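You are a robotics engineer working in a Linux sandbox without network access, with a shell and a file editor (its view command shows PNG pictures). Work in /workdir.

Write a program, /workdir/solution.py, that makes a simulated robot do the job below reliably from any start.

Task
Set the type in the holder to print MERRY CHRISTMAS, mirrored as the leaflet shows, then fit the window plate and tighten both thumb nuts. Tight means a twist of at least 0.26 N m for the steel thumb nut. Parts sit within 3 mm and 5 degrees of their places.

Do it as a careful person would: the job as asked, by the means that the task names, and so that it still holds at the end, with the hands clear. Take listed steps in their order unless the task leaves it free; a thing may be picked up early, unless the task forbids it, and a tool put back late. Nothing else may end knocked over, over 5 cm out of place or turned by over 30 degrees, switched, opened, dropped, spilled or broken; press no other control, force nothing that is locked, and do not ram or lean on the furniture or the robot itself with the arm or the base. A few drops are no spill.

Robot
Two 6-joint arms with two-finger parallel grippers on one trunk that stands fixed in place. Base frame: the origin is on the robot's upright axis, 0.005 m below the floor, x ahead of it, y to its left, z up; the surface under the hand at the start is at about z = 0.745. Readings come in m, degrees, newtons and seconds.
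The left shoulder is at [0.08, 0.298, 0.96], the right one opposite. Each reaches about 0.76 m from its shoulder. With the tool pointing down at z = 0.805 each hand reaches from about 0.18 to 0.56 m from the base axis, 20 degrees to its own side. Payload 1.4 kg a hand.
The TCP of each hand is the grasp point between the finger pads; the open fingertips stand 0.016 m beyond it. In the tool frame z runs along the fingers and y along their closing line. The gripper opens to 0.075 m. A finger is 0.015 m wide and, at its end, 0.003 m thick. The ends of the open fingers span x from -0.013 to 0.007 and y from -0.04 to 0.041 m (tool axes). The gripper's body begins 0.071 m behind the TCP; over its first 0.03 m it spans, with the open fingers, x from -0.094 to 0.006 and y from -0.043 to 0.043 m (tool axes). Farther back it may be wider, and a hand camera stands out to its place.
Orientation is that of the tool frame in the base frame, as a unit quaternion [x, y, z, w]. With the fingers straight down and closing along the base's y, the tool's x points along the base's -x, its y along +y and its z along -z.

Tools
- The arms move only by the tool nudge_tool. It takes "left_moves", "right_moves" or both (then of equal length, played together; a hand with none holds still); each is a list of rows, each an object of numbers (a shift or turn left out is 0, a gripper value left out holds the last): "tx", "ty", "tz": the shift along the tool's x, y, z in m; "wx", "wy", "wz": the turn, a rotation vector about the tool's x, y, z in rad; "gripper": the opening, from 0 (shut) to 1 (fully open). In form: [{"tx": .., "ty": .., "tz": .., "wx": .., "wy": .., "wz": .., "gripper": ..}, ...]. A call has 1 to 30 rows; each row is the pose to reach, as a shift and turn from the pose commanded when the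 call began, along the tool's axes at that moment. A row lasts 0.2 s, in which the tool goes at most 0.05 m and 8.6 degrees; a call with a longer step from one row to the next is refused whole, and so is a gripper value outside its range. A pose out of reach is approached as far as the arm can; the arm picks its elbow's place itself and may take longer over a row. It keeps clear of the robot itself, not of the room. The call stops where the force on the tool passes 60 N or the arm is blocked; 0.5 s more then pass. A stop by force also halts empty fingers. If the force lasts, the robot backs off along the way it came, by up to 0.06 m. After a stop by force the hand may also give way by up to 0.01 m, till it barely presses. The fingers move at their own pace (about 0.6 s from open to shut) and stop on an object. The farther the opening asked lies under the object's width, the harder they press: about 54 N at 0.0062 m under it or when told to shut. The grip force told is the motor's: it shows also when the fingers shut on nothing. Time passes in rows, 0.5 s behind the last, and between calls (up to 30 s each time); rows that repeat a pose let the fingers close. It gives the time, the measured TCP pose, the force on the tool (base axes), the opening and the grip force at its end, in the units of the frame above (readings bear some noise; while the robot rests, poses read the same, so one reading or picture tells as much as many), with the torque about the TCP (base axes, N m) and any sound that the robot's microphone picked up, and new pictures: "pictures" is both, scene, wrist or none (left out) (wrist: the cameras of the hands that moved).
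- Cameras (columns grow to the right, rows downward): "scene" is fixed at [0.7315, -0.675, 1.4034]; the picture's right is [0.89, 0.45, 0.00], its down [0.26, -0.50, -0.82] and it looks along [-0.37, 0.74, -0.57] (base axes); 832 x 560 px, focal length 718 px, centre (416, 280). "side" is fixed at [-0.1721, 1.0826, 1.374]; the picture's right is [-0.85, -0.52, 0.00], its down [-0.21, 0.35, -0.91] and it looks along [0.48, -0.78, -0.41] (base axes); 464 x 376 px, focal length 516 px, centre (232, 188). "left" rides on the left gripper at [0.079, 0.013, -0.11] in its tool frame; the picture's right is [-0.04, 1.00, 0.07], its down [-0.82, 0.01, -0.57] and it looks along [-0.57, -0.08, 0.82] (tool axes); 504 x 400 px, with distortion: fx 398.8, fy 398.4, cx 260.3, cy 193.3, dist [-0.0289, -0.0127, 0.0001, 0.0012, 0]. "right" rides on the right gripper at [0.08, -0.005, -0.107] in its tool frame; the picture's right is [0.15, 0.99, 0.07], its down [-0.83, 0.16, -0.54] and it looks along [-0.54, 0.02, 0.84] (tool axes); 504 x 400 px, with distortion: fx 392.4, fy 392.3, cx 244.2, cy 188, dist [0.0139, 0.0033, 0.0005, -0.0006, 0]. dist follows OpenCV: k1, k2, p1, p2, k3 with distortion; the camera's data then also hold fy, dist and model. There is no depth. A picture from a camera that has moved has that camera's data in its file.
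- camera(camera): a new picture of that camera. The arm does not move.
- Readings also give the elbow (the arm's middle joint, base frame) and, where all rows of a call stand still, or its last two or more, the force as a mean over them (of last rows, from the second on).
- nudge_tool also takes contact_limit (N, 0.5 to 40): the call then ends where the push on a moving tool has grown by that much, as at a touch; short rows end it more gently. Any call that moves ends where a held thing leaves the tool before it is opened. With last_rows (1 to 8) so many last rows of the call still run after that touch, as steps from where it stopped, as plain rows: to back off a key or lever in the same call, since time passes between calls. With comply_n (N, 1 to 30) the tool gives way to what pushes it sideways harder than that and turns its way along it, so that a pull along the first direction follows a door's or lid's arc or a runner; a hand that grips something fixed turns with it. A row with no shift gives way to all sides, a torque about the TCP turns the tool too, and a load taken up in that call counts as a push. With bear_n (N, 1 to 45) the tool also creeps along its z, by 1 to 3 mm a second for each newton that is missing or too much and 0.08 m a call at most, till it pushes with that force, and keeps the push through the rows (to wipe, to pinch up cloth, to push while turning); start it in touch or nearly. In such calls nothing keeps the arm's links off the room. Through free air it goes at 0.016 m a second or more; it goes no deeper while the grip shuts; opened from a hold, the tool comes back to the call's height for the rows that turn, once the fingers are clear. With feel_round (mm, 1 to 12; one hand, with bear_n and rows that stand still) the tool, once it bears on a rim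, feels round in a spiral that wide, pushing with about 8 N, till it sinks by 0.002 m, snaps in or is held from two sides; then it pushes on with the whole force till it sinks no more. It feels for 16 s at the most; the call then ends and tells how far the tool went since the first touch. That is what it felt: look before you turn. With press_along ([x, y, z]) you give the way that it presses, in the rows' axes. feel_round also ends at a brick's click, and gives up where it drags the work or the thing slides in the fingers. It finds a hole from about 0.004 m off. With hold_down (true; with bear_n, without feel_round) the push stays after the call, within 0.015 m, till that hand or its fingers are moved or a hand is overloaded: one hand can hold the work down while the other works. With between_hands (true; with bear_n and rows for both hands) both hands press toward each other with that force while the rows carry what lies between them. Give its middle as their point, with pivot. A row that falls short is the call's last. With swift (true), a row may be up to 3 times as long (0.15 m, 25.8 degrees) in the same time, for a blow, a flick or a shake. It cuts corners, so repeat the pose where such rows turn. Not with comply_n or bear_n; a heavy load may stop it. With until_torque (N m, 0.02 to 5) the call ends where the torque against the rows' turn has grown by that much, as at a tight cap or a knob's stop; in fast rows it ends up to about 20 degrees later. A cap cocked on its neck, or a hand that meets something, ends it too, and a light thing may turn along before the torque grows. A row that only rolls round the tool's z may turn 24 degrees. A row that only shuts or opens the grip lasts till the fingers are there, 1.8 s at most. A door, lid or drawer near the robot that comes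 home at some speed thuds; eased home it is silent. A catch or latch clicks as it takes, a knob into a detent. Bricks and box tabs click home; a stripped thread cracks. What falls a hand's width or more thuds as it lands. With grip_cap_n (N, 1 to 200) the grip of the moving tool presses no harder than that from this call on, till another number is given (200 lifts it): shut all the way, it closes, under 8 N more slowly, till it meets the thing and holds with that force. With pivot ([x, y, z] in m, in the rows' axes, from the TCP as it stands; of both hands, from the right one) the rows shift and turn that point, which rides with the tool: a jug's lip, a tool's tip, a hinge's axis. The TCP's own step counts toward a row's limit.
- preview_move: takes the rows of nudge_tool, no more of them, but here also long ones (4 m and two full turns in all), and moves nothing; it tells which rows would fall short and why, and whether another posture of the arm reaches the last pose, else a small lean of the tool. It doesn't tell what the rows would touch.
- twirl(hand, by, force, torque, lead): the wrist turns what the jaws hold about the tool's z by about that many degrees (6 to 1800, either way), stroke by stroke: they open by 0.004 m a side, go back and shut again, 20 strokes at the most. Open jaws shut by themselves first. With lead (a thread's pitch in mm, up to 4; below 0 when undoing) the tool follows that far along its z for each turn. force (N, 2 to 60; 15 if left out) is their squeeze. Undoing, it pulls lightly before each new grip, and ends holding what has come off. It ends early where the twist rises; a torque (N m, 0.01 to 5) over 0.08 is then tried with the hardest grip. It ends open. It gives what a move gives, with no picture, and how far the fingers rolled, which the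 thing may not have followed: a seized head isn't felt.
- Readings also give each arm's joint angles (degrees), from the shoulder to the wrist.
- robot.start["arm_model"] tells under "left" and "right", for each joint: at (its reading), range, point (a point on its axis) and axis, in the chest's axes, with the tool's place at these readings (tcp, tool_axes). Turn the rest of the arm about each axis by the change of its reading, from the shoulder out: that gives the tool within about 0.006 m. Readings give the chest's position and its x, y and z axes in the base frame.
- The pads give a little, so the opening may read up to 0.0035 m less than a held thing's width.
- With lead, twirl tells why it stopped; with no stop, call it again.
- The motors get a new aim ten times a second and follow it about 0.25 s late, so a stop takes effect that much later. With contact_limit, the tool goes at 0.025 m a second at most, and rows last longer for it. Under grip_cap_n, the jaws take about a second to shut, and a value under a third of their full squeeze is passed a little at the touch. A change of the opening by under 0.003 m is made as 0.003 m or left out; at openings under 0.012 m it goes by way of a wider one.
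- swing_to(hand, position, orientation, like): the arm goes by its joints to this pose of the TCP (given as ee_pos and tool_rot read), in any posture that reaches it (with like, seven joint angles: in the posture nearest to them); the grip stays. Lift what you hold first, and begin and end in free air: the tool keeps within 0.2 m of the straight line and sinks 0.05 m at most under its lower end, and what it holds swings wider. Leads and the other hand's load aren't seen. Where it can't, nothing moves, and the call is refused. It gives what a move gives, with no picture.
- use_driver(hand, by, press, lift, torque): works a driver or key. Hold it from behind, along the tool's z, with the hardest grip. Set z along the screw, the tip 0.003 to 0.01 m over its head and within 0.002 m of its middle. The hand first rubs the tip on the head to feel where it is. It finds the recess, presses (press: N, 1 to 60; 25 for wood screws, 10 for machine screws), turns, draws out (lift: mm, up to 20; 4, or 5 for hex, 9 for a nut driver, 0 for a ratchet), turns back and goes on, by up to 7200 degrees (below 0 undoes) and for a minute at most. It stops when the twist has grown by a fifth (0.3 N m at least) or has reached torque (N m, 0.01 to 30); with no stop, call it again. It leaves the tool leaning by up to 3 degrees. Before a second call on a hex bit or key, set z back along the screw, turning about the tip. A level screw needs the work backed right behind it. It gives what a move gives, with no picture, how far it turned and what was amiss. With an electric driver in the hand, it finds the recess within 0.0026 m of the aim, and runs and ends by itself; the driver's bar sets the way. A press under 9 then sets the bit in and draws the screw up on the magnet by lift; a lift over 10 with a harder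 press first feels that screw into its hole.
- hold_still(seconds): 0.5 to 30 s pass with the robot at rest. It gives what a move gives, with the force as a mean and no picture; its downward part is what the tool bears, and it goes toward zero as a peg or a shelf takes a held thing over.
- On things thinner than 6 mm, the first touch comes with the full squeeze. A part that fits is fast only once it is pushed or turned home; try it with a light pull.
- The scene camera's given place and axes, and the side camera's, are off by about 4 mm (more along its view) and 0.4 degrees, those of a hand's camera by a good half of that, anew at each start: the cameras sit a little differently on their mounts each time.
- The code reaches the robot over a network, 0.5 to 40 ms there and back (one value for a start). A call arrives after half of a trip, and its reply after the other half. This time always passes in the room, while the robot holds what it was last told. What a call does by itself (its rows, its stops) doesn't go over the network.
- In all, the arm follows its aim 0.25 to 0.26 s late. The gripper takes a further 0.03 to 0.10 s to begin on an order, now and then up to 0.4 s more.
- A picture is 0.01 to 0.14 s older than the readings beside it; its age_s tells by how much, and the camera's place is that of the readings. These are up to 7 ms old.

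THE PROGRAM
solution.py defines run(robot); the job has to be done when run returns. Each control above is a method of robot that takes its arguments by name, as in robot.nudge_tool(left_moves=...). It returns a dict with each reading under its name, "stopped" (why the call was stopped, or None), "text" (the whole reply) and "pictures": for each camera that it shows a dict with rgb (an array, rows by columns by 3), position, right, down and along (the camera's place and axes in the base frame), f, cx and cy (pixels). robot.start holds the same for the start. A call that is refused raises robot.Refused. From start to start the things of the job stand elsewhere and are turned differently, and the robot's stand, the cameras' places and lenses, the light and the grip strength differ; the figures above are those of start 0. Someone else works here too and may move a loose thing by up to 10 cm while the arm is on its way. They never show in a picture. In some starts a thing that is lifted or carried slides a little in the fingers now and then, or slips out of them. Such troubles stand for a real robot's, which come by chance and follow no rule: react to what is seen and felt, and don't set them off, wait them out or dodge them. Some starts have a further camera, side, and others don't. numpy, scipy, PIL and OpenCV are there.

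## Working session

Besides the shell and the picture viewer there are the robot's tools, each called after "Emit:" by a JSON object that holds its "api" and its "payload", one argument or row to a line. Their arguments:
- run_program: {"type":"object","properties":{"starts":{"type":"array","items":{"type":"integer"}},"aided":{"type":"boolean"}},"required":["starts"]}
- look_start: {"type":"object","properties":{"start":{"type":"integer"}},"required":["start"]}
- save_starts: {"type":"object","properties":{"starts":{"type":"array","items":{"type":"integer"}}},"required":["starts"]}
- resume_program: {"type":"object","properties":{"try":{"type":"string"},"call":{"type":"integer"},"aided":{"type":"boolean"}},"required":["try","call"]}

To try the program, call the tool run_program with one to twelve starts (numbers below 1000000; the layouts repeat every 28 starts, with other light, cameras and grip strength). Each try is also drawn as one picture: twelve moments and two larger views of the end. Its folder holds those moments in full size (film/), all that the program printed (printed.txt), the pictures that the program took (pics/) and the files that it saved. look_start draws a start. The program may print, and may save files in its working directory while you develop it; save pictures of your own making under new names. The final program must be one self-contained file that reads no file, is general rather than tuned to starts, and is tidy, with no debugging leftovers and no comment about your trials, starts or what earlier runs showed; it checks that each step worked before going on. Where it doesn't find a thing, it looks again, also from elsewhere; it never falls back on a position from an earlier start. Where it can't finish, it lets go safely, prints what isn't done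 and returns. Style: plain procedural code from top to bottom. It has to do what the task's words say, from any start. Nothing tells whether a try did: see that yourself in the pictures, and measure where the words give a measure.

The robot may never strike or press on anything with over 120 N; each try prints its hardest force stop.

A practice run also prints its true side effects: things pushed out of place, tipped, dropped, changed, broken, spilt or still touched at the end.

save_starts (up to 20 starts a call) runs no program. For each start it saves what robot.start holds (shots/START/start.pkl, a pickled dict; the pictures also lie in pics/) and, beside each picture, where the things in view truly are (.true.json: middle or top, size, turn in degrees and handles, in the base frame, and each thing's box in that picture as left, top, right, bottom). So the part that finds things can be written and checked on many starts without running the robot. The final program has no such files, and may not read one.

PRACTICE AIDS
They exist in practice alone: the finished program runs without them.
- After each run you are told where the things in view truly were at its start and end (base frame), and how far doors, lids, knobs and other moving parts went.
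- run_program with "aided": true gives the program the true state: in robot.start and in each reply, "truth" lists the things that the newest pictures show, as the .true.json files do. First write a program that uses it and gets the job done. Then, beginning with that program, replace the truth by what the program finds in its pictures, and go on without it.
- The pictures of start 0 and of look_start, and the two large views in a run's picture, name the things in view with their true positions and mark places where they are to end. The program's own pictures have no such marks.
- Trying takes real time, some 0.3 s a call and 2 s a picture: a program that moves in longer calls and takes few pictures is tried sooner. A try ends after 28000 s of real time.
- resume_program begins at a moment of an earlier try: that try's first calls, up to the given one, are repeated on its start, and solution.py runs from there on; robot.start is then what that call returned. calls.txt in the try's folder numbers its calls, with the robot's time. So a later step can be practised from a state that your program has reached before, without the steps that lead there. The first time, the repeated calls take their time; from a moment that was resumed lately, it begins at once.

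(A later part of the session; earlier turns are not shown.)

```bash
cd /workdir; cat src/k_arrange.py src/n_nuts.py src/o_run.py
```

```text
# ---------------------------------------------------------------- bringing things within easy reach

def ready_poses(thing):
    """Poses on free spots from which a thing can go straight to its place in the holder, and their costs."""
    if thing["kind"] == "plate":
        return plate_stages(thing)
    if thing["kind"] == "nut":
        return handy_poses(thing, np.eye(4), [(hand, upright_grips(thing)[0]) for hand in HANDS if not nut_of(hand)])
    return handy_poses(thing, np.eye(4), zip(HANDS, setting_grips(thing)[::3]))


def laid_flat(block):
    """The attitude of a block on the side that it leans to."""
    sides = [spin(1, 90 * DEG), spin(1, -90 * DEG), spin(0, 98 * DEG), spin(0, -98 * DEG)]
    return max(sides, key=lambda side: side[2, :3] @ block["pose"][2, :3])


def plan_ready(thing, ignored=()):
    """A move that makes a thing ready. What lies or leans is stood up by the wrist, or first laid where that can be done."""
    if thing["kind"] == "plate":
        grips = bar_grips(thing) + corner_grips(thing)
        return plan_move(thing, grips, *ready_poses(thing), ignored=[*ignored, *beneath_plate()])
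    grips, (goals, costs), level = carrying_grips(thing), ready_poses(thing), thing["pose"][2, 2]
    if thing["kind"] == "nut" or not is_lying(thing):
        attitude = laid_flat(thing) if thing["kind"] == "block" and level < 0.87 else thing["pose"]
        others, dearer = spot_poses(thing, attitude)
        return plan_move(thing, grips, np.vstack([goals, others]), np.r_[costs, dearer + 4], ignored=ignored)
    alignment = np.array([-pose[:3, 2] @ thing["pose"][:3, 2] for pose, _, _ in grips])
    axis, corners = np.abs(thing["pose"][2, :2]).argmin(), thing["shape"]["corners"]
    angles = np.array([0, 1, -1, 2, -2]) * (11, 8)[axis] * DEG
    tilts = [above(tilt, -apply(tilt, corners)[:, 2].min()) for tilt in spin(axis, angles)]
    plan = plan_move(thing, [one for one, along in zip(grips, alignment) if along > 0.4 and one[2] < 2.5],
                     np.vstack([goals @ tilt for tilt in tilts]), (costs + 3 * np.abs(angles)[:, None]).ravel(),
                     ignored=ignored)
    steep = sorted((one for one, along in zip(grips, alignment) if along > 0.62), key=lambda one: one[2])[:3]
    goals, costs = handy_poses(thing, laid_flat(thing), itertools.product(HANDS, steep))
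    return plan or plan_move(thing, grips, goals, costs, ignored=ignored)


def shunt(thing, plan):
    """Move a thing to a free spot and make sure how it lies afterwards."""
    there = take(thing, plan) and put_down(plan["hand"], plan["goal"])
    if not there or thing["kind"] == "block" and not thing["sign"] and not is_lying(thing):
        find_again(thing)
    mark("shunted")


def rake(thing):
    """Lay the shut fingers, turned on their side, over a thing at the end of the reach and draw it nearer."""
    hand = min(HANDS, key=lambda hand: norm(middle_of(thing) - SHOULDER[hand]))
    outward = (middle_of(thing) - SHOULDER[hand]) * [1, 1, 0] / distance_out(thing)
    yaw, top = np.arctan2(outward[1], outward[0]), apply(thing["pose"], thing["shape"]["corners"])[:, 2].max()
    point, back = np.r_[middle_of(thing)[:2], top] + 0.018 * outward, shift(*-0.035 * outward)
    grips = [(tool_pose(point, yaw + aside * DEG, pitch * DEG) @ spin(2, roll * DEG) @ shift(*-TIP), 0,
              abs(aside) / 20 + pitch / 8)
             for aside in (-20, -10, 0, 10, 20) for pitch in range(41, 68, 2) for roll in (-100, -85, -65, 65, 85, 100)]
    pose = next((pose for _, _, pose, _ in reachable_grips(grips, [hand]) if readings_for(hand, pose)[1] > 8 * DEG
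                 and min(hand_room(hand, one, 0, [thing]) for one in (pose, back @ pose)) > 0.002), None)
    if pose is None:
        return False
    own = inv(thing["pose"]) @ pose
    dbg("RAKE", thing["kind"], middle_of(thing) / MM, readings_for(hand, pose)[0] / DEG)
    world["failed"].append(pose)
    work_with(hand)
    travel(hand, above(pose, 0.05), FULL_OPENING)
    if confirm(look(hand), thing):
        grip(hand, 0)
        glide(hand, thing["pose"] @ own, 0.006)
        path = readings_for(hand, np.linspace(tool(hand), back @ tool(hand), 8))[0]
        load = -4 * jacobian(hand, path[0], TIP)[2] / STIFFNESS
        follow(hand, np.vstack([np.linspace(path[0], path[0] + load, 5), path + load]))
        glide(hand, above(tool(hand), 0.05))
    find_again(thing)
    return True


def make_ready(things):
    """Do one move toward making one of the things ready, if need be by taking away what hems it in."""
    for thing in things:
        plan = plan_ready(thing)
        cost = plan["cost"] if plan else np.inf
        others = [one for one in loose_things() + loose_things(["plate"]) if one is not thing]
        freer = cost > 2 and plan_ready(thing, others)
        if freer and freer["cost"] < cost - 1.5:
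            points = hand_places(freer["hand"], thing["pose"] @ freer["grip"], freer["width"] + GAPE)
            for other in others:
                move = box_distances(points, other).min() < 0.006 and plan_ready(other)
                if move and move["cost"] < cost:
                    thing, plan, cost = other, move, move["cost"]
        stuck = not plan or failures_near(middle_of(thing)) % 4 == 3
        if stuck and thing["kind"] != "plate" and distance_out(thing) > 0.6 and rake(thing):
            return True
        if plan:
            shunt(thing, plan)
            return True
    return False


def stud_place(side, height):
    return np.array([side * STUD_X, 0, height]) * world["unit"]


def holder_goal():
    """A pose of the holder, wholly on the mat or wholly before it, at which upright hands reach all of it."""
    mat, edge = world["mat"], -world["mat size"][1]
    poses = []
    for across, floor in ((edge + 0.042, MAT_TOP), (edge - 0.064, TABLE_TOP)):
        pose = mat @ shift(0, across, floor - MAT_TOP + HOLDER_HEIGHT * world["unit"])
        poses.append(pose @ shift(-pose[1, 3] / pose[1, 0]))
    on_mat, before = poses
    return shift(max(0.4 - on_mat[0, 3], 0)) @ on_mat if on_mat[0, 3] < 0.43 else shift(min(0.39 - before[0, 3], 0)) @ before


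def holder_way(goal):
    """Poses of the holder, two centimetres apart, from where it is to the goal."""
    start = world["holder"]["pose"]
    step = offset(goal, start)
    return [displaced(start, step * share) for share in np.linspace(0, 1, 3 + int(norm(step[:3]) / 0.02))]


def slide_holder(goal):
    """Take the holder by its studs, one in each hand, and walk it to the goal just above the mat."""
    holder, plans = world["holder"], []
    for hand in HANDS:
        stud = apply(holder["pose"], stud_place(-SIDE[hand], 11))
        grips = [(grip_pose(stud, spin(2, yaw * DEG)[:3, 1], pitch * DEG), 0.012, pitch * DEG)
                 for yaw in range(-60, 61, 15) for pitch in range(0, 56, 5)]
        plans.append(plan_move(holder, grips, goal[None], hands=[hand]))
    if not all(plans):
        raise Unfinished("the holder is out of reach")
    work_with(HANDS[0])
    holding = [plan["hand"] for plan in plans if close_on(holder, plan, 20)]
    if len(holding) == 2:
        carrying = {hand: inv(holder["pose"]) @ tool(hand) for hand in HANDS}
        height = max(holder["pose"][2, 3], goal[2, 3]) + 0.012
        for pose in [above(pose, height - pose[2, 3]) for pose in holder_way(goal)] + [goal]:
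            if all(arms[hand]["width"] > 0.002 for hand in HANDS):
                for hand in HANDS:
                    glide(hand, pose @ carrying[hand], 0.015)
                relocate(holder, pose)
    for hand in holding:
        let_go(hand)


def see_holder():
    """Look at the whole holder from above and note where it is. Gives the view."""
    holder = world["holder"]
    hand = max(HANDS, key=lambda hand: norm(offset(rest_pose(hand), tool(hand))[:3]))
    for reach in (0.12, 0.2, 0):
        for view in close_views(apply(holder["pose"], holder["shape"]["corners"]), 1, hand):
            score, pose, _ = fit_holder(view, whole_shape(holder), holder["pose"], covers_for(holder))
            if score > 0.45:
                covers = [(thing["shape"]["boxes"], pose @ thing["seat"]) for thing in seated_things()] + covers_for(holder)
                relocate(holder, fit([view], holder["shape"], pose, np.repeat((0.001, 0.002), 3), (2.5, 1.5), covers)[0])
                return view
        if reach:
            place = holder["pose"][:2, 3]
            views = views_of_area(np.maximum(place - reach, (0.2, -0.5)), place + reach)[:5]
            poses = holder["pose"] @ spin(2, np.arange(-45, 46, 1.5) * DEG)
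            shape = whole_shape(holder)
            relocate(holder, search_outline(views, dict(shape, edges=shape["edges"][::4]), poses, reach, 0.002)[0][1])
    raise Unfinished("the holder was lost from sight")


def bring_holder_near():
    """Clear a way for the holder and move it to where the hands can work on it."""
    holder, goal = world["holder"], holder_goal()
    for _ in range(30):
        if np.all(np.abs(offset(goal, holder["pose"])) < (0.025, 0.035, 0.005, 2.5 * DEG, 2.5 * DEG, 10 * DEG)):
            world["reserved"] = []
            return
        world["reserved"] = [dict(holder, pose=pose) for pose in holder_way(goal)[1:]]
        in_way = [thing for thing in loose_things() if min(
            box_distances(apply(thing["pose"], thing["shape"]["corners"]), one).min() for one in world["reserved"]) < 0.014]
        dbg("IN WAY", [thing["sign"] for thing in in_way], goal[:3, 3])
        if not in_way:
            slide_holder(goal)
            see_holder()
            mark("slid")
        elif not make_ready(in_way):
            break
    raise Unfinished("the holder could not be brought within reach")


# ---------------------------------------------------------------- the thumb nuts

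def upright_grips(nut):
    return [(grip_pose(nut["pose"][:3, 3] + [0, 0, 0.0055], spin(2, yaw * DEG)[:3, 1], 0), 2 * NUT_RADIUS * world["unit"], 0)
            for yaw in range(0, 360, 15)]


def nut_of(hand):
    """The nut on the stud at a hand's side, or None."""
    return next((thing for thing in seated_things() if thing.get("stud") == hand), None)


def on_stud(hand, height):
    """The point so many units above the holder on the axis of the stud at a hand's side."""
    return apply(world["holder"]["pose"], stud_place(-SIDE[hand], height))


def upright(tips, yaw):
    """Tool poses straight down with the fingers' ends round given points."""
    return shift(*np.transpose(tips)) @ spin(2, yaw) @ spin(1, np.pi) @ shift(*-PADS)


def pads_of(hand):
    return apply(tool(hand), PADS)


def yaw_of(hand):
    return heading(tool(hand) @ spin(1, np.pi))


def stroke_ends(hand):
    """The yaws at which a clockwise stroke of up to 160 degrees round the hand's stud begins and ends."""
    yaws = np.arange(170, -171, -2) * DEG
    q, room = readings_for(hand, upright(on_stud(hand, NUT_HEIGHT), yaws))
    yaws = yaws[(room > 7 * DEG) & (body_room(hand, q) > 0.012)]
    if len(yaws) < 45:
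        raise Unfinished("a stud is out of reach")
    middle, half = (yaws[0] + yaws[-1]) / 2, min((yaws[0] - yaws[-1]) / 2, 80 * DEG)
    return middle + half, middle - half


def roll_to(hand, tips, yaw):
    """Turn the upright hand about its own axis while the fingers' ends go to a point."""
    start, first = pads_of(hand), yaw_of(hand)
    shares = ramp(abs(yaw - first) / (7.2 * DEG))
    path = upright(start + np.minimum(4 * shares, 1)[:, None] * (tips - start), first + shares * (yaw - first))
    follow(hand, readings_for(hand, path)[0])


def start_nut(hand):
    """Slip the held nut over the stud and give it a first turn. Tells whether it did.

    The nut first touches the plate, which tells how high it is."""
    holder, nut, arm, unit = world["holder"], arms[hand]["held"], arms[hand], world["unit"]
    tip, corner = stud_place(-SIDE[hand], STUD_HEIGHT), np.array([-86 * SIDE[hand], 24, PLATE_THICKNESS]) * unit

    def at(place, x, y, up):
        yaw = heading(spin(1, np.pi) @ arm["hold"]) - heading(holder["pose"]) - 25 * DEG * SIDE[hand]
        return shift(*place + np.array([x, y, up]) * MM) @ spin(2, yaw)

    def sees_holder(reach, level):
        return arm["held"] and confirm(see_held(hand) or look(hand), holder, reach, level)

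    if not (carry(hand, holder["pose"] @ at(corner, 0, 0, 30)) and sees_holder(0.01, False)):
        return False
    line_up(hand, at(corner, 0, 0, 20), (0.0015, 0.003, 1 * DEG, 3 * DEG), tries=2)
    sinks(hand, at(corner, 0, 0, -7))
    gap = over_holder(hand)[2, 3] - corner[2]
    if gap > 0.009:
        del world["plate"]["seat"]
        return False
    arm["hold"] = above(arm["hold"], gap)
    rise_to(hand, tip[2] + 0.007)
    line_up(hand, at(tip, 0, 0, 6), (0.003, 0.002, 1 * DEG, 3 * DEG), tries=2)
    for x, y in [(0, 0)] + circle(1.5, 6)[::2] + circle(1.5, 6)[1::2] + circle(3, 8):
        if not sees_holder(0.004, True):
            return False
        line_up(hand, at(tip, x, y, 2.5), (0.0006, 0.001, 1 * DEG, 3 * DEG), tries=4)
        sinks(hand, at(tip, x, y, -8))
        if arm["held"] and over_holder(hand)[2, 3] < tip[2] - 0.003:
            roll_to(hand, pads_of(hand) - [0, 0, 0.004], stroke_ends(hand)[1])
            nut.update(stud=hand, seat=at(tip, 0, 0, -6), twists=[])
            let_go(hand)
            return True
        rise_to(hand, tip[2] + 0.004)
    return False


def place_nuts():
    """Start a nut on each stud."""
    holder = world["holder"]
    for count in range(24):
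        hands, nuts = [hand for hand in HANDS if not nut_of(hand)], likeliest("nut")
        if not hands:
            return
        bring_holder_near()
        yaws = spin(2, np.arange(0, 360, 30) * DEG)
        plans = [(plan_move(nut, upright_grips(nut), shift(*on_stud(hand, STUD_HEIGHT)) @ yaws, 0, [hand], [holder]), nut)
                 for hand in hands for nut in nuts if nut["pose"][2, 2] > 0.995]
        plan, nut = min((one for one in plans if one[0]), key=lambda one: one[0]["cost"], default=(None, None))
        if plan and plan["cost"] < 1 + count / 6:
            hand = plan["hand"]
            known = take(nut, plan) and start_nut(hand) or set_aside(hand)
            see_holder()
            if not known:
                find_again(nut)
            if "seat" not in world["plate"]:
                inspect_plate()
                fit_plate()
            mark("nut")
        elif not make_ready(nuts):
            find_all_again()
    raise Unfinished("the thumb nuts did not go on")


def open_round_nut(hand, gape=GAPE):
    grip(hand, 2 * NUT_RADIUS * world["unit"] + gape)


def hold_down(hand):
    """Press the fingers' ends on the plate, close beside the nut, so that the holder stays put."""
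    open_round_nut(hand, 0.003)
    glide(hand, above(tool(hand), on_stud(hand, 0)[2] - pads_of(hand)[2]), 0.004)
    press(hand, 18)


def stand_on_plate(hand):
    """Bring the fingers down round the nut on the hand's stud. Tells whether they got to the plate."""
    yaw = -10 * DEG * SIDE[hand]
    travel(hand, upright(on_stud(hand, 45), yaw), FULL_OPENING)
    if not confirm(look(hand), world["holder"], 0.014):
        return False
    glide(hand, upright(on_stud(hand, 11), yaw), width=2 * NUT_RADIUS * world["unit"] + GAPE)
    steer(hand, upright(on_stud(hand, 9), yaw), (0.001, 0.002, 1.5 * DEG, 4 * DEG), PADS, tries=3)
    hold_down(hand)
    dbg("  standing", hand, (pads_of(hand) - on_stud(hand, PLATE_THICKNESS)) / MM)
    return pads_of(hand)[2] < on_stud(hand, PLATE_THICKNESS + 6)[2]


def centre_on(hand, axis):
    """A guessed point of the gripped nut's axis, moved to half way between the pads."""
    closing = tool(hand)[:3, 1] * [1, 1, 0]
    return axis + closing * ((pads_of(hand) - axis) @ closing)


def grasp_nut(hand, axis, yaw):
    """Open the fingers, turn them to a yaw round a point of the nut's axis, and grip. Tells whether they hold the nut."""
    open_round_nut(hand)
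    roll_to(hand, axis, yaw)
    steer(hand, upright(axis, yaw), (0.0015, 0.0013, 2 * DEG, 4 * DEG), PADS, tries=2, touching=True)
    return abs(grip(hand, 0) - 2 * NUT_RADIUS * world["unit"] + 0.001) < 0.003


def run_down(hand, axis):
    """Turn the gripped nut through a stroke, in parts, till it resists. Gives the axis as felt, and whether it did."""
    arm, height = arms[hand], pads_of(hand)[2] - 0.001
    for yaw in np.linspace(yaw_of(hand), stroke_ends(hand)[1], 5)[1:]:
        roll_to(hand, np.r_[axis[:2], height], yaw)
        dbg("  part", (arm["q"][5] - arm["aim"][5]) / DEG, arm["width"] / MM, (pads_of(hand) - axis) / MM, axis / MM, pads_of(OTHER[hand]) / MM)
        if arm["unsure"] or arm["q"][5] - arm["aim"][5] > -0.2 * DEG:
            return axis, True
        axis = centre_on(hand, axis)
    return axis, False


def twist_home(hand):
    """Twist the gripped nut on, step by step, for as long as it resists. Gives the twist that it bore.

    The readings rise and fall as the knurls slip past the pads."""
    twists = [press(hand, 4, 0.65)]
    for _ in range(10):
        twists.append(press(hand, 4, 0.65))
        borne = sorted(twists[-5:])[-2]
        dbg("  twist", np.array(twists[-2:]), yaw_of(hand) / DEG, arms[hand]["width"] / MM, pads_of(hand) / MM, pads_of(OTHER[hand]) / MM)
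        if max(twists[-2:]) < ROLL_FRICTION + 0.06 or borne > FIRM:
            break
    press(hand, 0)
    return borne


def is_tight(nut):
    """Whether the nut bore a firm twist in the last grip or, where the pads slip, enough of a twist in the last three."""
    twists = [0, 0, 0] + nut["twists"]
    return twists[-1] > FIRM or min(twists[-3:]) > TIGHT + ROLL_FRICTION


def screw_down(hand):
    """Tighten the nut that the hand stands over as far as it goes. Tells whether the hand then stands on the plate again."""
    nut, first = nut_of(hand), stroke_ends(hand)[0]
    press(hand, 1)
    axis, resists, hard_grips = pads_of(hand) + [0, 0, 0.004], is_tight(nut), 0
    for _ in range(28):
        if arms[OTHER[hand]]["unsure"]:
            press(OTHER[hand], 18)
        for yaw in (first - 80 * DEG, first - 10 * DEG) if resists else [first]:
            if not grasp_nut(hand, axis, yaw):
                return False
            axis = centre_on(hand, axis)
        if resists:
            nut["twists"].append(twist_home(hand))
            resists = nut["twists"][-1] > ROLL_FRICTION + TIGHT / 2
            hard_grips += resists
            if is_tight(nut) or hard_grips > 5:
                open_round_nut(hand)
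                roll_to(hand, axis, -10 * DEG * SIDE[hand])
                hold_down(hand)
                return True
        if not resists:
            axis, resists = run_down(hand, axis)
    return False


def nut_is_on(hand):
    """Look whether there is a nut on the hand's stud."""
    holder, shape = world["holder"], nut_of(hand)["shape"]
    shifts = (square_shifts(0.001, 0.0005)[:, None] + np.arange(-0.002, 0.015, 0.0005)[:, None] * UP).reshape(-1, 3)
    work_with(hand)
    for yaw in (0, -40 * DEG * SIDE[hand]):
        travel(hand, upright(on_stud(hand, 50), yaw), FULL_OPENING)
        view = look(hand)
        confirm(view, holder)
        scores = merits([view], shape, shift(*on_stud(hand, PLATE_THICKNESS)), shifts)
        dbg("  NUT", hand, scores.max(), shifts[scores.argmax()] / MM)
        if scores.max() > 0.33:
            return True
    return False


def tighten_nuts():
    """Each hand tightens its nut while the other holds the holder down; then both nuts are tried once more."""
    for _ in range(5):
        place_nuts()
        work_with(HANDS[0])
        done = all(stand_on_plate(hand) for hand in HANDS) and all(screw_down(hand) for hand in 2 * HANDS)
        mark("screwed")
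        for hand in HANDS:
            if pads_of(hand)[2] < on_stud(hand, 30)[2]:
                press(hand, 0)
                open_round_nut(hand)
                glide(hand, above(tool(hand), 0.045), 0.012)
        if done and all(is_tight(nut_of(hand)) for hand in HANDS):
            return
        see_holder()
        for hand in HANDS:
            if not nut_is_on(hand):
                find_again(nut_of(hand))
    raise Unfinished("a thumb nut is not tight")


# ---------------------------------------------------------------- the job

def find_parts():
    for _ in range(3):
        world["sightings"] = []
        if all(calibrate(hand) for hand in HANDS):
            survey()
            dbg("FOUND", "".join(t["sign"] or "?" for t in things_of("block")), len(things_of("nut")), world["plate"]["merit"])
            return
    raise Unfinished("the arms could not be calibrated")


def clear_hands():
    """Put down whatever is held, open the fingers and take both hands away from the work."""
    for hand in HANDS:
        if arms[hand]["held"]:
            set_aside(hand)
        elif lowest(hand, tool(hand)) < TRAVEL_HEIGHT - 0.02:
            let_go(hand, 0.006)
    for hand in HANDS:
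        travel(hand, rest_pose(hand))


def run(robot):
    steps = [("finding the parts", find_parts), ("setting the type", set_type), ("fitting the plate", fit_plate),
             ("tightening the thumb nuts", tighten_nuts)]
    wake(robot)
    try:
        while steps:
            steps[0][1]()
            mark(steps[0][0])
            print("Done:", steps.pop(0)[0])
    except (Unfinished, robot.Refused) as trouble:
        print(f"Not done: {', '.join(name for name, _ in steps)} ({trouble})")
    clear_hands()
```

```bash
cd /workdir; cat src/l_type.py src/m_plate.py
```

```text
# ---------------------------------------------------------------- setting the type

def slot_seat(slot):
    """A slot's pose in the holder."""
    row, k = slot
    return shift(*np.array([(len(ROWS[row]) // 2 - k) * 17.5, POCKET_Y[row], -POCKET_DEPTH]) * world["unit"])


def set_blocks():
    return {thing["slot"]: thing for thing in seated_things() if thing["kind"] == "block"}


def off_slot(block):
    """How far along its row a set block is from its place."""
    return (block["seat"] - slot_seat(block["slot"]))[0, 3]


def packed(slot, side):
    """How far from its place a slot's block is when the row is pushed together toward one side (1 or -1)."""
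    row, k = slot
    before = k if side > 0 else len(ROWS[row]) - 1 - k
    return side * (POCKET_ENDS[row] - (before + 0.5) * BLOCK_WIDTH) * world["unit"] - slot_seat(slot)[0, 3]


def free_stretch(slot):
    """How far from its place, to either side, a slot's block has room."""
    (row, k), limits = slot, []
    for side in (-1, 1):
        neighbour = set_blocks().get((row, k - side))
        at_end = not 0 <= k - side < len(ROWS[row])
        limits.append(off_slot(neighbour) + side * 0.5 * world["unit"] if neighbour else
                      packed(slot, side) if at_end else side * 0.012)
    return limits


def open_slots():
    """The slots that may be filled next: each row grows from both ends, so that its play is left for the last block."""
    slots = []
    for row, text in enumerate(ROWS):
        empty = [k for k in range(len(text)) if (row, k) not in set_blocks()]
        slots += [(row, k) for k in sorted(set(empty[:1] + empty[-1:])) if k != len(text) // 2 or len(empty) == 1]
    return slots


def see_face(view, block):
    """Tell whether the view shows a set block's face near where it should be, and note where exactly."""
    holder, face = world["holder"]["pose"], dict(block["shape"], edges=top_edges(block))
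    shifts = square_shifts(0.008, 0.0008) @ holder[:3, :3].T
    pose = shift(*shifts[merits([view], face, block["pose"], shifts).argmax()]) @ block["pose"]
    pose = fit([view], face, pose, (0.003, 0.003, 0.0001, 0.002, 0.002, 0.1), (2, 1.5), axes=holder[:3, :3])[0]
    seen = proof(view, dict(block, pose=pose)) > (-0.85 if merit([view], face, pose) > 0.5 else 0.6)
    if seen:
        block.update(pose=pose, seat=inv(holder) @ pose)
    right_way = block["seat"][0, 0] > 0 or block["sign"] in EITHER_WAY
    return seen and right_way and abs((block["seat"] - slot_seat(block["slot"]))[1, 3]) < 0.0022


def inspect_type():
    """Look how each set block sits. One that a closer look does not show in its pocket either counts as loose again."""
    view = see_holder()
    for block in [block for block in set_blocks().values() if not see_face(view, block)]:
        dbg("DOUBT", block["slot"])
        views = close_views(middle_of(block), 3)
        if not any(confirm(near, world["holder"]) and see_face(near, block) for near in views) and not plate_is_laid():
            dbg("UNSEATED", block["slot"], (block["seat"] - slot_seat(block["slot"]))[:3, 3] / MM)
            del block["seat"]
            find_again(block)
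    dbg("  type", *["%s %.1f %.1f %.0f;" % (b["sign"], off_slot(b) / MM, (b["seat"] - slot_seat(s))[1, 3] / MM, wrap(heading(b["seat"]), np.pi) / DEG) for s, b in sorted(set_blocks().items())])


def shift_block(block, along):
    """Ease a set block off the pocket's floor, move it to so far from its place, and square it."""
    holder = world["holder"]
    way = spin(2, np.pi * (block["seat"][0, 0] < 0))
    change = inv(block["seat"]) @ slot_seat(block["slot"]) @ shift(along, 0, 0.0018) @ way
    plan = plan_move(block, setting_grips(block), block["pose"][None], ignored=[holder] + seated_things())
    dbg("SHIFT", block["slot"], off_slot(block) / MM, along / MM)
    if plan:
        hand = plan["hand"]
        work_with(hand)
        if close_on(block, plan):
            goal = block["pose"] @ change @ inv(arms[hand]["hold"])
            steer(hand, goal, (0.0005, 0.0009, 2 * DEG, 1 * DEG), tries=5, touching=True)
            let_go(hand, 0.008)
    inspect_type()


def plan_setting(block, slot):
    """The best move of a standing block to its slot, or None. Each hand has its own one of the two ways to grip."""
    goal, grips = world["holder"]["pose"] @ slot_seat(slot), setting_grips(block)
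    ways = [(goal, HANDS), (goal @ spin(2, np.pi), HANDS[::-1])][:2 if block["sign"] in EITHER_WAY else 1]
    plans = [plan_move(block, own, pose[None], hands=[hand], ignored=seated_things())
             for pose, hands in ways for hand, own in zip(hands, (grips[:3], grips[3:])) if block["pose"][2, 2] > 0.99]
    return min(filter(None, plans), key=lambda plan: plan["cost"], default=None)


def insert(hand, slot, bias):
    """Dip the held block's near edge into the pocket, draw it to the wall and its neighbour, and stand it down.

    bias: how far to aim off, along and across the row. Tells whether it went in; if not, it is lifted out again."""
    arm, holder, unit, seat = arms[hand], world["holder"], world["unit"], slot_seat(slot)
    block, outward, (low, high) = arm["held"], np.sign(seat[0, 3]), free_stretch(slot)
    way = spin(2, np.pi * (arm["hold"][0, 0] * SIDE[hand] > 0))
    room = min((high - low) / 2, 0.0045)
    entry = (high - room if outward > 0 else low + room) + bias[0]
    final = packed(slot, outward) + 0.0005 * outward if outward else entry

    def at(along, across, up, tilt=9 * DEG):
        leaning = shift(0, -12.5 * unit) @ spin(0, tilt) @ shift(0, 12.5 * unit)
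        return seat @ shift(along, across * MM + bias[1], (up + POCKET_DEPTH) * unit) @ leaning @ way

    def go(place, sideways, height, **options):
        line_up(hand, place, (sideways * MM, height * MM, 1.5 * DEG, 0.7 * DEG), **options)

    def see_pocket():
        block["pose"] = held_pose(hand)
        confirm(look(hand), holder, 0.003)
        return (inv(seat) @ over_holder(hand))[:3, 3]

    if norm(offset(over_holder(hand), seat)[:3]) > 0.06:
        carry(hand, holder["pose"] @ at(entry, 2.5, 34))
    view = see_held(hand)
    if not (view and confirm(view, holder)):
        return False
    go(at(entry, 2.5, 26), room / MM / 4, 1.5, tries=4)
    if sinks(hand, at(entry, 2.5, 17)) and sinks(hand, at(entry, 2.5, 4)):
        see_pocket()
        go(at(entry, 2.5, 3), 1.2, 2, tries=2, touching=True)
        for depth in (2.3, 3.4, 4.5):
            go(at(entry, 2.5, -depth), 1.5, 0.9, tries=2, touching=True)
            if over_holder(hand)[2, 3] < 0.0003:
                break
        dbg("  dipped", offset(inv(seat) @ over_holder(hand), way) / np.repeat((MM, DEG), 3))
        go(at(final, -1.3, -depth - 0.4), 0.8, 1.2, tries=2, touching=True)
        go(at(final, -1.3, -6.5), 0.5, 1, tries=1, touching=True)
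        dbg("  down", offset(inv(seat) @ over_holder(hand), way) / np.repeat((MM, DEG), 3))
        glide(hand, tool_for(hand, at(final, 0, -8, 0)), 0.004)
        along, across, up = see_pocket()
        dbg("  SEATED", slot, offset(inv(seat) @ over_holder(hand), way) / np.repeat((MM, DEG), 3))
        if up < 0.003 and arm["held"]:
            block.update(slot=slot, seat=seat @ shift(along) @ way, pushes=0)
            relocate(holder, holder["pose"])
            let_go(hand, 0.008)
            return True
    rise_to(hand, 32 * unit)
    return False


def set_aside(hand):
    """Put down what the hand holds, on a free spot. Tells whether it is then seen there."""
    thing = arms[hand]["held"]
    if not thing:
        return False
    goals, costs = plate_stages(thing) if thing["kind"] == "plate" else spot_poses(thing, held_pose(hand))
    costs = costs + strain(hand, goals @ inv(arms[hand]["hold"]))
    return put_down(hand, goals[costs.argmin()])


def set_block(block, slot, plan):
    """Take a block to its slot. If it does not go in, it is put aside and the slot is looked into."""
    hand = plan["hand"]
    if take(block, plan):
        for bias in np.array([(0, 0), (0, -1), (1.2, 1.2), (-1.2, -2)]) * MM:
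            if not arms[hand]["held"] or insert(hand, slot, bias):
                break
    refused, lost = bool(arms[hand]["held"]), "seat" not in block and not set_aside(hand)
    inspect_type()
    if lost:
        find_again(block)
    if refused:
        look_closely((world["holder"]["pose"] @ slot_seat(slot))[:3, 3] + 0.012 * UP)
    mark("set")


def make_gap(slot):
    """If a slot's neighbours leave it too little room, push one of them aside. Tells whether it did."""
    (row, k), (low, high) = slot, free_stretch(slot)
    gains = [(side * (packed(block["slot"], side) - off_slot(block)), side, block) for side in (-1, 1)
             for block in [set_blocks().get((row, k - side))] if block and block["pushes"] < 2]
    gain, side, block = max(gains, key=lambda one: one[0], default=(0, 0, None))
    if high - low < 0.0032 and gain > 0.0009:
        block["pushes"] += 1
        shift_block(block, packed(block["slot"], side) + side * 0.0005)
        return True
    return False


def true_up_type(slack):
    """Even out the rows till every block is square and within the slack of its place."""
    for _ in range(8):
        errors = {slot: max(abs(off_slot(block)) / slack, abs(wrap(heading(block["seat"]), np.pi)) / (3.5 * DEG))
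                  for slot, block in set_blocks().items()}
        if open_slots() or max(errors.values()) < 1:
            return
        block = set_blocks()[max(errors, key=errors.get)]
        shift_block(block, 0.0006 * np.sign(off_slot(block)))


def set_type():
    """Fill both rows."""
    for _ in range(90):
        if not open_slots():
            true_up_type(0.0021)
        slots = open_slots()
        if not slots:
            return
        bring_holder_near()
        if make_ready([thing for thing in loose_things() if is_over_holder(middle_of(thing))]):
            continue
        blocks = likeliest("block")
        pairs = [(block, (row, k)) for row, k in slots for block in blocks if block["sign"] == ROWS[row][k]]
        plans = [(plan_setting(block, slot), block, slot) for block, slot in pairs]
        plan, block, slot = min((one for one in plans if one[0]), key=lambda one: one[0]["cost"], default=[None] * 3)
        if plan:
            if not make_gap(slot):
                set_block(block, slot, plan)
        elif not make_ready([block for block, _ in pairs] + [block for block in blocks if not block["sign"]]):
            find_all_again()
    raise Unfinished("not every block could be set")


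# ---------------------------------------------------------------- fitting the plate

def edge_grip(plate, x, y, closing, pitch, width, depth=0.0005):
    """A grip on two upright edges of the plate, with the fingers' ends so far below its lower face."""
    unit, height = world["unit"], 0.004 * np.cos(pitch) + 0.006 * abs(np.sin(pitch))
    return plate["pose"] @ grip_pose((x * unit, y * unit, height - depth), closing, pitch), width * unit, abs(pitch)


def tab_grips(plate, end):
    """Grips across a tab, with the camera beyond its end."""
    return [edge_grip(plate, end * STUD_X, 0, (0, -end, 0), pitch * DEG, 34, 0.003) for pitch in (-8, 10, 20, 30)]


def bar_grips(plate):
    """Grips on the middle bar, a little toward the camera so that it sees where a window ends."""
    return [edge_grip(plate, (0.047 / world["unit"] - 64) * side, 0, (0, side, 0), pitch * DEG, 20.6)
            for pitch in (10, 20, 0, 30, 40, -10, -20, -30) for side in (1, -1)]


def corner_grips(plate):
    """Grips on a corner, with one finger in a window."""
    return [edge_grip(plate, end * (window + 97.5) / 2, y, (side, 0, 0), pitch * DEG, 97.5 - window, 0.003)
            for y, window in ((-24.4, 81.5), (24.4, 64)) for end in (1, -1) for side in (1, -1) for pitch in range(16, 57, 4)]


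def beneath_plate():
    """What the plate may be lying on."""
    return [world["holder"]] + seated_things() + things_of("battens")


def plate_room(plate, pose):
    """The plate's clearance at a pose."""
    points = apply(pose, level_grid((-140, -50), (141, 51), 2, 20.0).reshape(-1, 3) * world["unit"])
    return clearance(points, [plate]) if in_work_area(points).all() and points[:, 0].min() > 0.22 else -1


def over_type():
    """The pose in which the plate is held just above the type."""
    return above(world["holder"]["pose"], 25 * world["unit"])


def plate_stages(plate):
    """Free, level places for the plate, and their costs: low where a hand can take it by its bar to the holder."""
    spots = level_grid((0.3, -0.45), (0.61, 0.451), 0, 0.03).reshape(-1, 3)
    spots[:, 2] = floor_at(spots)
    poses = (shift(*spots.T)[:, None] @ spin(2, heading(world["mat"]) + np.arange(0, 360, 15) * DEG)).reshape(-1, 4, 4)
    core, rim = (off_mat((CORNERS * size * world["unit"]) @ np.swapaxes(poses[:, :3, :3], 1, 2) + poses[:, None, :3, 3])
                 for size in ((60, 25, 0), (140, 50, 0)))
    poses = poses[(core.max(1) < 0) | (rim.min(1) > 0) & (core.min(1) > 0.025)]
    costs = np.full(len(poses), np.inf)
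    for hand, (pose, _, cost) in itertools.product(HANDS, bar_grips(plate)[:6]):
        own = inv(plate["pose"]) @ pose
        costs = np.minimum(costs, cost + min(2 * strain(hand, over_type() @ own), 8) + 3 * strain(hand, poses @ own))
    good = [k for k in np.flatnonzero(np.isfinite(costs)) if plate_room(plate, poses[k]) > 0.008]
    return poses[good], costs[good]


def see_window_end(hand, view):
    """Correct the hold along the plate's bar, of which its long edges tell nothing, by where the short window ends."""
    plate, unit = world["plate"], world["unit"]
    end = np.sign(apply(inv(plate["pose"]), view["pose"][:3, 3])[0])
    strip = level_grid((44, 13), (84, 30), PLATE_THICKNESS, 0.25) * [end, 1, 1] * unit
    pixels = project(view, apply(plate["pose"], [strip, strip * [1, 0.25, 1]]))
    (window, bar), shown = redness(sample(view["rgb"], pixels)), sample(view["free"], pixels).prod(0)
    contrast = (np.abs(window - bar) * shown).mean(1)
    last = np.flatnonzero(contrast >= 0.4 * contrast[:40].mean())[-1]
    dbg("  window end", (strip[last, 0, 0] - end * 64 * unit) / MM, contrast[:40].mean(), contrast[last + 6:].max(initial=0))
    if last < len(strip) - 12 and shown[last + 3].mean() > 0.8:
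        plate["pose"] = plate["pose"] @ shift(strip[last, 0, 0] - end * 64 * unit)
        arms[hand]["hold"] = inv(tool(hand)) @ plate["pose"]


def lay_plate(hand):
    """Hold the plate close over the type, its holes above the studs, and let it slide down. Tells whether it did."""
    carry(hand, above(over_type(), 0.018))
    for height, reach in ((29, 0.01), (26, 0.003), (25, 0.003)):
        view = see_held(hand)
        if not (view and confirm(view, world["holder"], reach)):
            return False
        see_window_end(hand, view)
        dbg("  plate over", offset(over_holder(hand), np.eye(4)) / np.repeat((MM, DEG), 3))
        line_up(hand, shift(0, 0, height * world["unit"]), (0.0004, 0.0015, 0.8 * DEG, 0.15 * DEG))
    let_go(hand, 0.005)
    return True


def hole_miss(hand):
    """How far the plate's hole at a hand's side is from the foot of its stud, in the holder's axes."""
    hole = stud_place(-SIDE[hand], 0)
    return apply(inv(world["holder"]["pose"]) @ world["plate"]["pose"], hole) - hole


def plate_is_laid():
    return all(norm(hole_miss(hand)[:2]) < 0.025 for hand in HANDS)


def ease_plate(hand):
    """Lift the plate's end at the hand's side a little, and lower it again with its hole over the stud."""
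    holder, plate, unit, end = world["holder"], world["plate"], world["unit"], -SIDE[hand]
    hole, far = stud_place(end, 0), hole_miss(OTHER[hand])
    aims = [(0.3, 0), (1.8, 0), (0.3, 1.4), (0.3, -1.4), (-1.3, 0), (3.3, 0), (-2.8, 0)]

    def at(outward, across, up):
        tilt, yaw = np.array([far[2] - up * unit, across * MM - far[1]]) / (2 * hole[0])
        return shift(*hole + [end * outward * MM, across * MM, up * unit]) @ spin(2, yaw) @ spin(1, tilt) @ shift(*-hole)

    def hover(aim):
        rise_to(hand, 26 * unit, hole)
        view = see_held(hand)
        if view:
            confirm(view, holder, 0.006)
        if arms[hand]["held"]:
            line_up(hand, at(*aim, 24), (0.0005, 0.0012, 1 * DEG, 0.3 * DEG), hole, tries=5, touching=True)
        return bool(arms[hand]["held"])

    plan = plan_move(plate, tab_grips(plate, end), plate["pose"][None], hands=[hand], ignored=[holder] + seated_things())
    work_with(hand)
    dbg("EASE", hand, hole_miss(hand) / MM, far / MM)
    if plan and close_on(plate, plan):
        arms[hand]["held"] = plate
        for aim in aims if abs(far[1]) < 0.003 else ():
            if not hover(aim) or sinks(hand, at(*aim, 11), hole):
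                break
        else:
            hover(aims[0])
        let_go(hand)


def inspect_plate():
    """Look how the plate lies. Tells whether it is on the holder, be it down or still on top of studs or type."""
    holder, plate, trials = world["holder"], world["plate"], []
    seat = inv(holder["pose"]) @ plate["pose"]
    seat = shift(*seat[:2, 3]) @ spin(2, heading(seat))
    plate["pose"] = above(holder["pose"] @ seat, 0.01)
    view = see_holder()
    for up, tilt in ((0, 0), (16.5, 0), (22, 0), (9, 4.3), (9, -4.3)):
        plate["pose"] = above(holder["pose"] @ seat, up * world["unit"]) @ spin(1, tilt * DEG)
        trials.append(refit(view, plate, (0.005, 0.005, 0.0001, 0.001, 0.001, 0.05), 0.016))
    score, plate["pose"] = max(trials, key=lambda trial: trial[0])
    dbg("  PLATE", np.array([trial[0] for trial in trials]), offset(inv(holder["pose"]) @ plate["pose"], np.eye(4)) / np.repeat((MM, DEG), 3))
    return score > 0.4


def fit_plate():
    """Bring the plate within easy reach and the right way round, and lay it over the type."""
    plate = world["plate"]
    for count in range(20):
        if plate_is_laid():
            high = [hand for hand in HANDS if hole_miss(hand)[2] > 0.008 or norm(hole_miss(hand)[:2]) > 0.004]
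            if not high:
                plate["seat"] = np.eye(4)
                inspect_type()
                true_up_type(0.0026)
                return
            ease_plate(high[count % len(high)])
        else:
            set_type()
            plan = plan_move(plate, bar_grips(plate), over_type()[None], ignored=beneath_plate())
            if not plan and make_ready([plate]):
                continue
            if plan and not (take(plate, plan) and lay_plate(plan["hand"])) and set_aside(plan["hand"]):
                inspect_type()
                continue
        mark("plate")
        if not (plate_is_laid() and inspect_plate()):
            find_again(plate)
            if plate_is_laid():
                inspect_plate()
    raise Unfinished("the plate did not go on")
```

```bash
cd /workdir; cat dev/g.sh dev/sum.sh dev/pics.py dev/r4.py; grep -n "TAKE\|RAKE\|STOPPED\|FIND\|MARK\|again\|inspected" runs/047_start108/dbg.txt | sed -n 1,200p | cut -c1-200 | tail -70
```

```text
#!/bin/bash
# g.sh run from to pattern [width]
awk -v a=$2 -v b=$3 '{if(match($0,/^\[[0-9]+\]/))n=substr($0,2,RLENGTH-2)+0; if(n>=a&&n<=b)print}' /workdir/runs/$1/dbg.txt | grep -E "$4" | sed -E 's/np.float64//g;s/array//g;s/([1-9][0-9]*\.[0-9])[0-9]+/\1/g;s/([0-9]{3})\.[0-9]*/\1/g;s/(0\.[0-9]{2})[0-9]+/\1/g;s/\[ +/[/g;s/ +\]/]/g' | tr -s ' ' | cut -c1-${5:-160}
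#!/bin/bash
for d in /workdir/runs/$1_*; do echo -n "${d##*start}: "; for p in TAKE "inspected.*None$" again "FIND ALL" DOUBT UNSEATED SHIFT SEATED EASE RAKE "MARK slid" "MARK plate" "MARK nut" "MARK screwed" STOPPED; do n=$(grep -cE " $p" $d/dbg.txt); [ $n -gt 0 ] && echo -n "${p##* }=$n "; done; echo; done | sed 's/inspected.\*None\$/none/'
"""pics.py run out cols scale call..."""
from lib import *
L=Log(sys.argv[1]);cols,sc=int(sys.argv[3]),float(sys.argv[4]);ims=[]
ids=[]
for a in sys.argv[5:]:
    if '-' in a: lo,hi=map(int,a.split('-'));ids+=[i for i in range(lo,min(hi+1,len(L.calls))) if L.calls[i][0]=='camera']
    else: ids.append(max(i for i in range(int(a)+1) if L.calls[i][0]=='camera'))
for i in ids:
    h,p=L.pic(i);im=cv2.resize(cv2.convertScaleAbs(p['rgb'][...,::-1],alpha=1.25),None,fx=sc,fy=sc,interpolation=cv2.INTER_AREA if sc<1 else cv2.INTER_CUBIC);cv2.putText(im,f'{i} {h}',(3,14),0,0.5,(0,255,255),1);ims.append(im)
H=max(i.shape[0] for i in ims);W=max(i.shape[1] for i in ims);M=np.zeros(((len(ims)+cols-1)//cols*H,cols*W,3),np.uint8)
for k,i in enumerate(ims): M[k//cols*H:k//cols*H+i.shape[0],k%cols*W:k%cols*W+i.shape[1]]=i
cv2.imwrite(sys.argv[2],M,[cv2.IMWRITE_JPEG_QUALITY,92])
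def run(robot):
    restore(robot)
    find_all_again();mark('found')
    tighten_nuts();clear_hands()
90:[142]   inspected [ 520. -244.  760.] ('nut', None, np.float64(0.8849308510692601), array([ 524.76, -241.41,  754.92]), np.float64(0.04594843261945495))
93:[142] MARK finding the parts
95:[142] TAKE block S [ 420.19 -103.06  762.47] left 0.452 to [380. 500. 740.] lean 15
103:[157] MARK shunted
105:[157] TAKE block M [359.34  85.14 755.15] left 0.214 to [340. 400. 740.] lean 0.0803
112:[169] MARK shunted
114:[169] TAKE block R [443.93   0.4  762.65] left 0.109 to [380. 220. 740.] lean 5.01
124:[183] MARK shunted
126:[183] TAKE block A [456.05 161.48 763.05] left 0.374 to [380. 320. 740.] lean 0.286
135:[198] MARK shunted
137:[198] TAKE block None [393.41  52.35 748.6 ] right 0.919 to [ 280. -200.  740.] lean 50
144:[212]   again
147:[218]   inspected [ 279.66 -200.9   760.  ] ('block', 'R', np.float64(0.6811202563021127), array([ 280.07, -202.92,  755.13]), np.float64(0.20547551193025732))
148:[218] MARK shunted
164:[266] MARK slid
165:[266] TAKE block S [ 361.37 -245.12  762.19] right 0.0494 to [331.06  77.86 755.37] lean 20.1
196:[293] MARK set
197:[293] TAKE block * [584.42 162.5  762.29] left 0.114 to [344.67 -56.08 754.16] lean 19.8
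224:[317] MARK set
225:[317] TAKE block M [338.66 401.29 755.03] left 0.129 to [345.74 -39.43 755.63] lean 19.6
258:[344] MARK set
259:[344] TAKE block A [382.22 319.86 754.41] left 0.165 to [322.57  60.81 755.7 ] lean 19.4
288:[368] MARK set
289:[368] TAKE block C [489.57 269.1  762.29] left 0.37 to [291.22 -64.95 755.7 ] lean 20
317:[393] MARK set
318:[393] TAKE block M [493.83 359.1  754.71] left 0.399 to [315.94  42.55 755.45] lean 19.8
346:[418] MARK set
347:[418] TAKE block T [ 484.59 -236.58  762.73] right 0.101 to [310.21  25.1  755.68] lean 19.6
375:[443] MARK set
376:[443] TAKE block E [ 620.01 -289.84  763.11] right 0.664 to [ 400. -500.  740.] lean 30
383:[455] MARK shunted
384:[455] TAKE block E [ 398.83 -501.06  756.44] right 0.0906 to [344.28 -17.71 754.91] lean 19.9
416:[482] MARK set
417:[482] TAKE block * [766.05 218.58 762.08] left 3.99 to [440. 300. 740.] lean 57
422:[490] STOPPED stopped in row 1 (left hand): the held thing left the tool; the commanded pose is now the measured one
425:[492]   again
429:[499]   inspected [768.78 223.19 760.  ] ('block', None, np.float64(0.431502434866769), array([800.66, 202.71, 748.15]), np.float64(91.86394279776928))
430:[499] MARK shunted
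431:[499] TAKE block H [ 442.71 -173.92  762.6 ] right 0.283 to [ 420. -100.  748.] lean 0.128
438:[513] MARK shunted
439:[513] TAKE block H [ 420.96 -100.03  762.62] left 0.126 to [291.93 -43.64 754.5 ] lean 19.7
467:[538] MARK set
468:[538] TAKE block R [382.35 221.23 754.17] left 0.0883 to [292.72 -27.08 756.91] lean 18.8
495:[561] MARK set
496:[561] TAKE block I [589.95 245.5  762.4 ] left 0.0996 to [296.13  -8.66 756.96] lean 20
530:[590] MARK set
531:[590] TAKE block S [380.02 501.59 753.18] left 0.148 to [300.76   8.75 756.8 ] lean 19.3
562:[618] MARK set
563:[618] TAKE block None [ 410.28 -376.79  752.11] right 1.9 to [ 420.   -160.    750.52] lean 35
572:[635]   again
575:[642]   inspected [ 421.94 -159.46  760.  ] ('block', 'R', np.float64(0.8025306231798581), array([ 421.03, -159.8 ,  762.29]), np.float64(0.19372202173150613))
576:[642] MARK shunted
577:[642] FIND ALL AGAIN
603:[706]   inspected [772. 204. 760.] ('block', None, np.float64(0.5731045233966946), array([801.14, 201.71, 748.24]), np.float64(90.01215332439295))
607:[712]   inspected [720. 112. 760.] ('nut', None, np.float64(0.7851583556035086), array([724.23, 114.43, 754.37]), np.float64(1.291385478627975))
611:[720]   inspected [ 524. -240.  760.] ('nut', None, np.float64(0.8719532464140205), array([ 524.69, -241.41,  754.85]), np.float64(0.048601325715974766))
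613:[720] FIND ALL AGAIN
641:[784]   inspected [776. 204. 760.] ('block', None, np.float64(0.5692961479381529), array([800.92, 202.15, 748.31]), np.float64(90.52692104591698))
645:[790]   inspected [720. 108. 760.] ('nut', None, np.float64(0.772613356760041), array([723.9 , 113.94, 755.29]), np.float64(1.4143685620627904))
649:[799]   inspected [ 524. -240.  760.] ('nut', None, np.float64(0.8693356667795489), array([ 524.68, -241.73,  754.77]), np.float64(0.030740221636229616))
651:[799] FIND ALL AGAIN
679:[863]   inspected [772. 204. 760.] ('block', None, np.float64(0.5694977865678392), array([801.24, 200.93, 747.77]), np.float64(90.27315105903246))
683:[869]   inspected [724. 112. 760.] ('nut', None, np.float64(0.7710474394840436), array([724.3, 113.8, 754.4]), np.float64(1.3663143143978758))
687:[878]   inspected [ 520. -240.  760.] ('nut', None, np.float64(0.8601269101014132), array([ 524.56, -241.66,  755.18]), np.float64(0.03317169934258319))
689:[878] FIND ALL AGAIN
719:[942]   inspected [776. 204. 760.] ('block', None, np.float64(0.5493928117361683), array([801.33, 201.87, 748.05]), np.float64(90.99862531444475))
723:[948]   inspected [720. 108. 760.] ('nut', None, np.float64(0.7865181333844949), array([724.97, 113.78, 753.77]), np.float64(0.8895202781707396))
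727:[957]   inspected [ 524. -240.  760.] ('nut', None, np.float64(0.8661910709941686), array([ 524.61, -241.72,  755.02]), np.float64(0.022564379853005405))
729:[957] FIND ALL AGAIN
730:[961] MARK end
```

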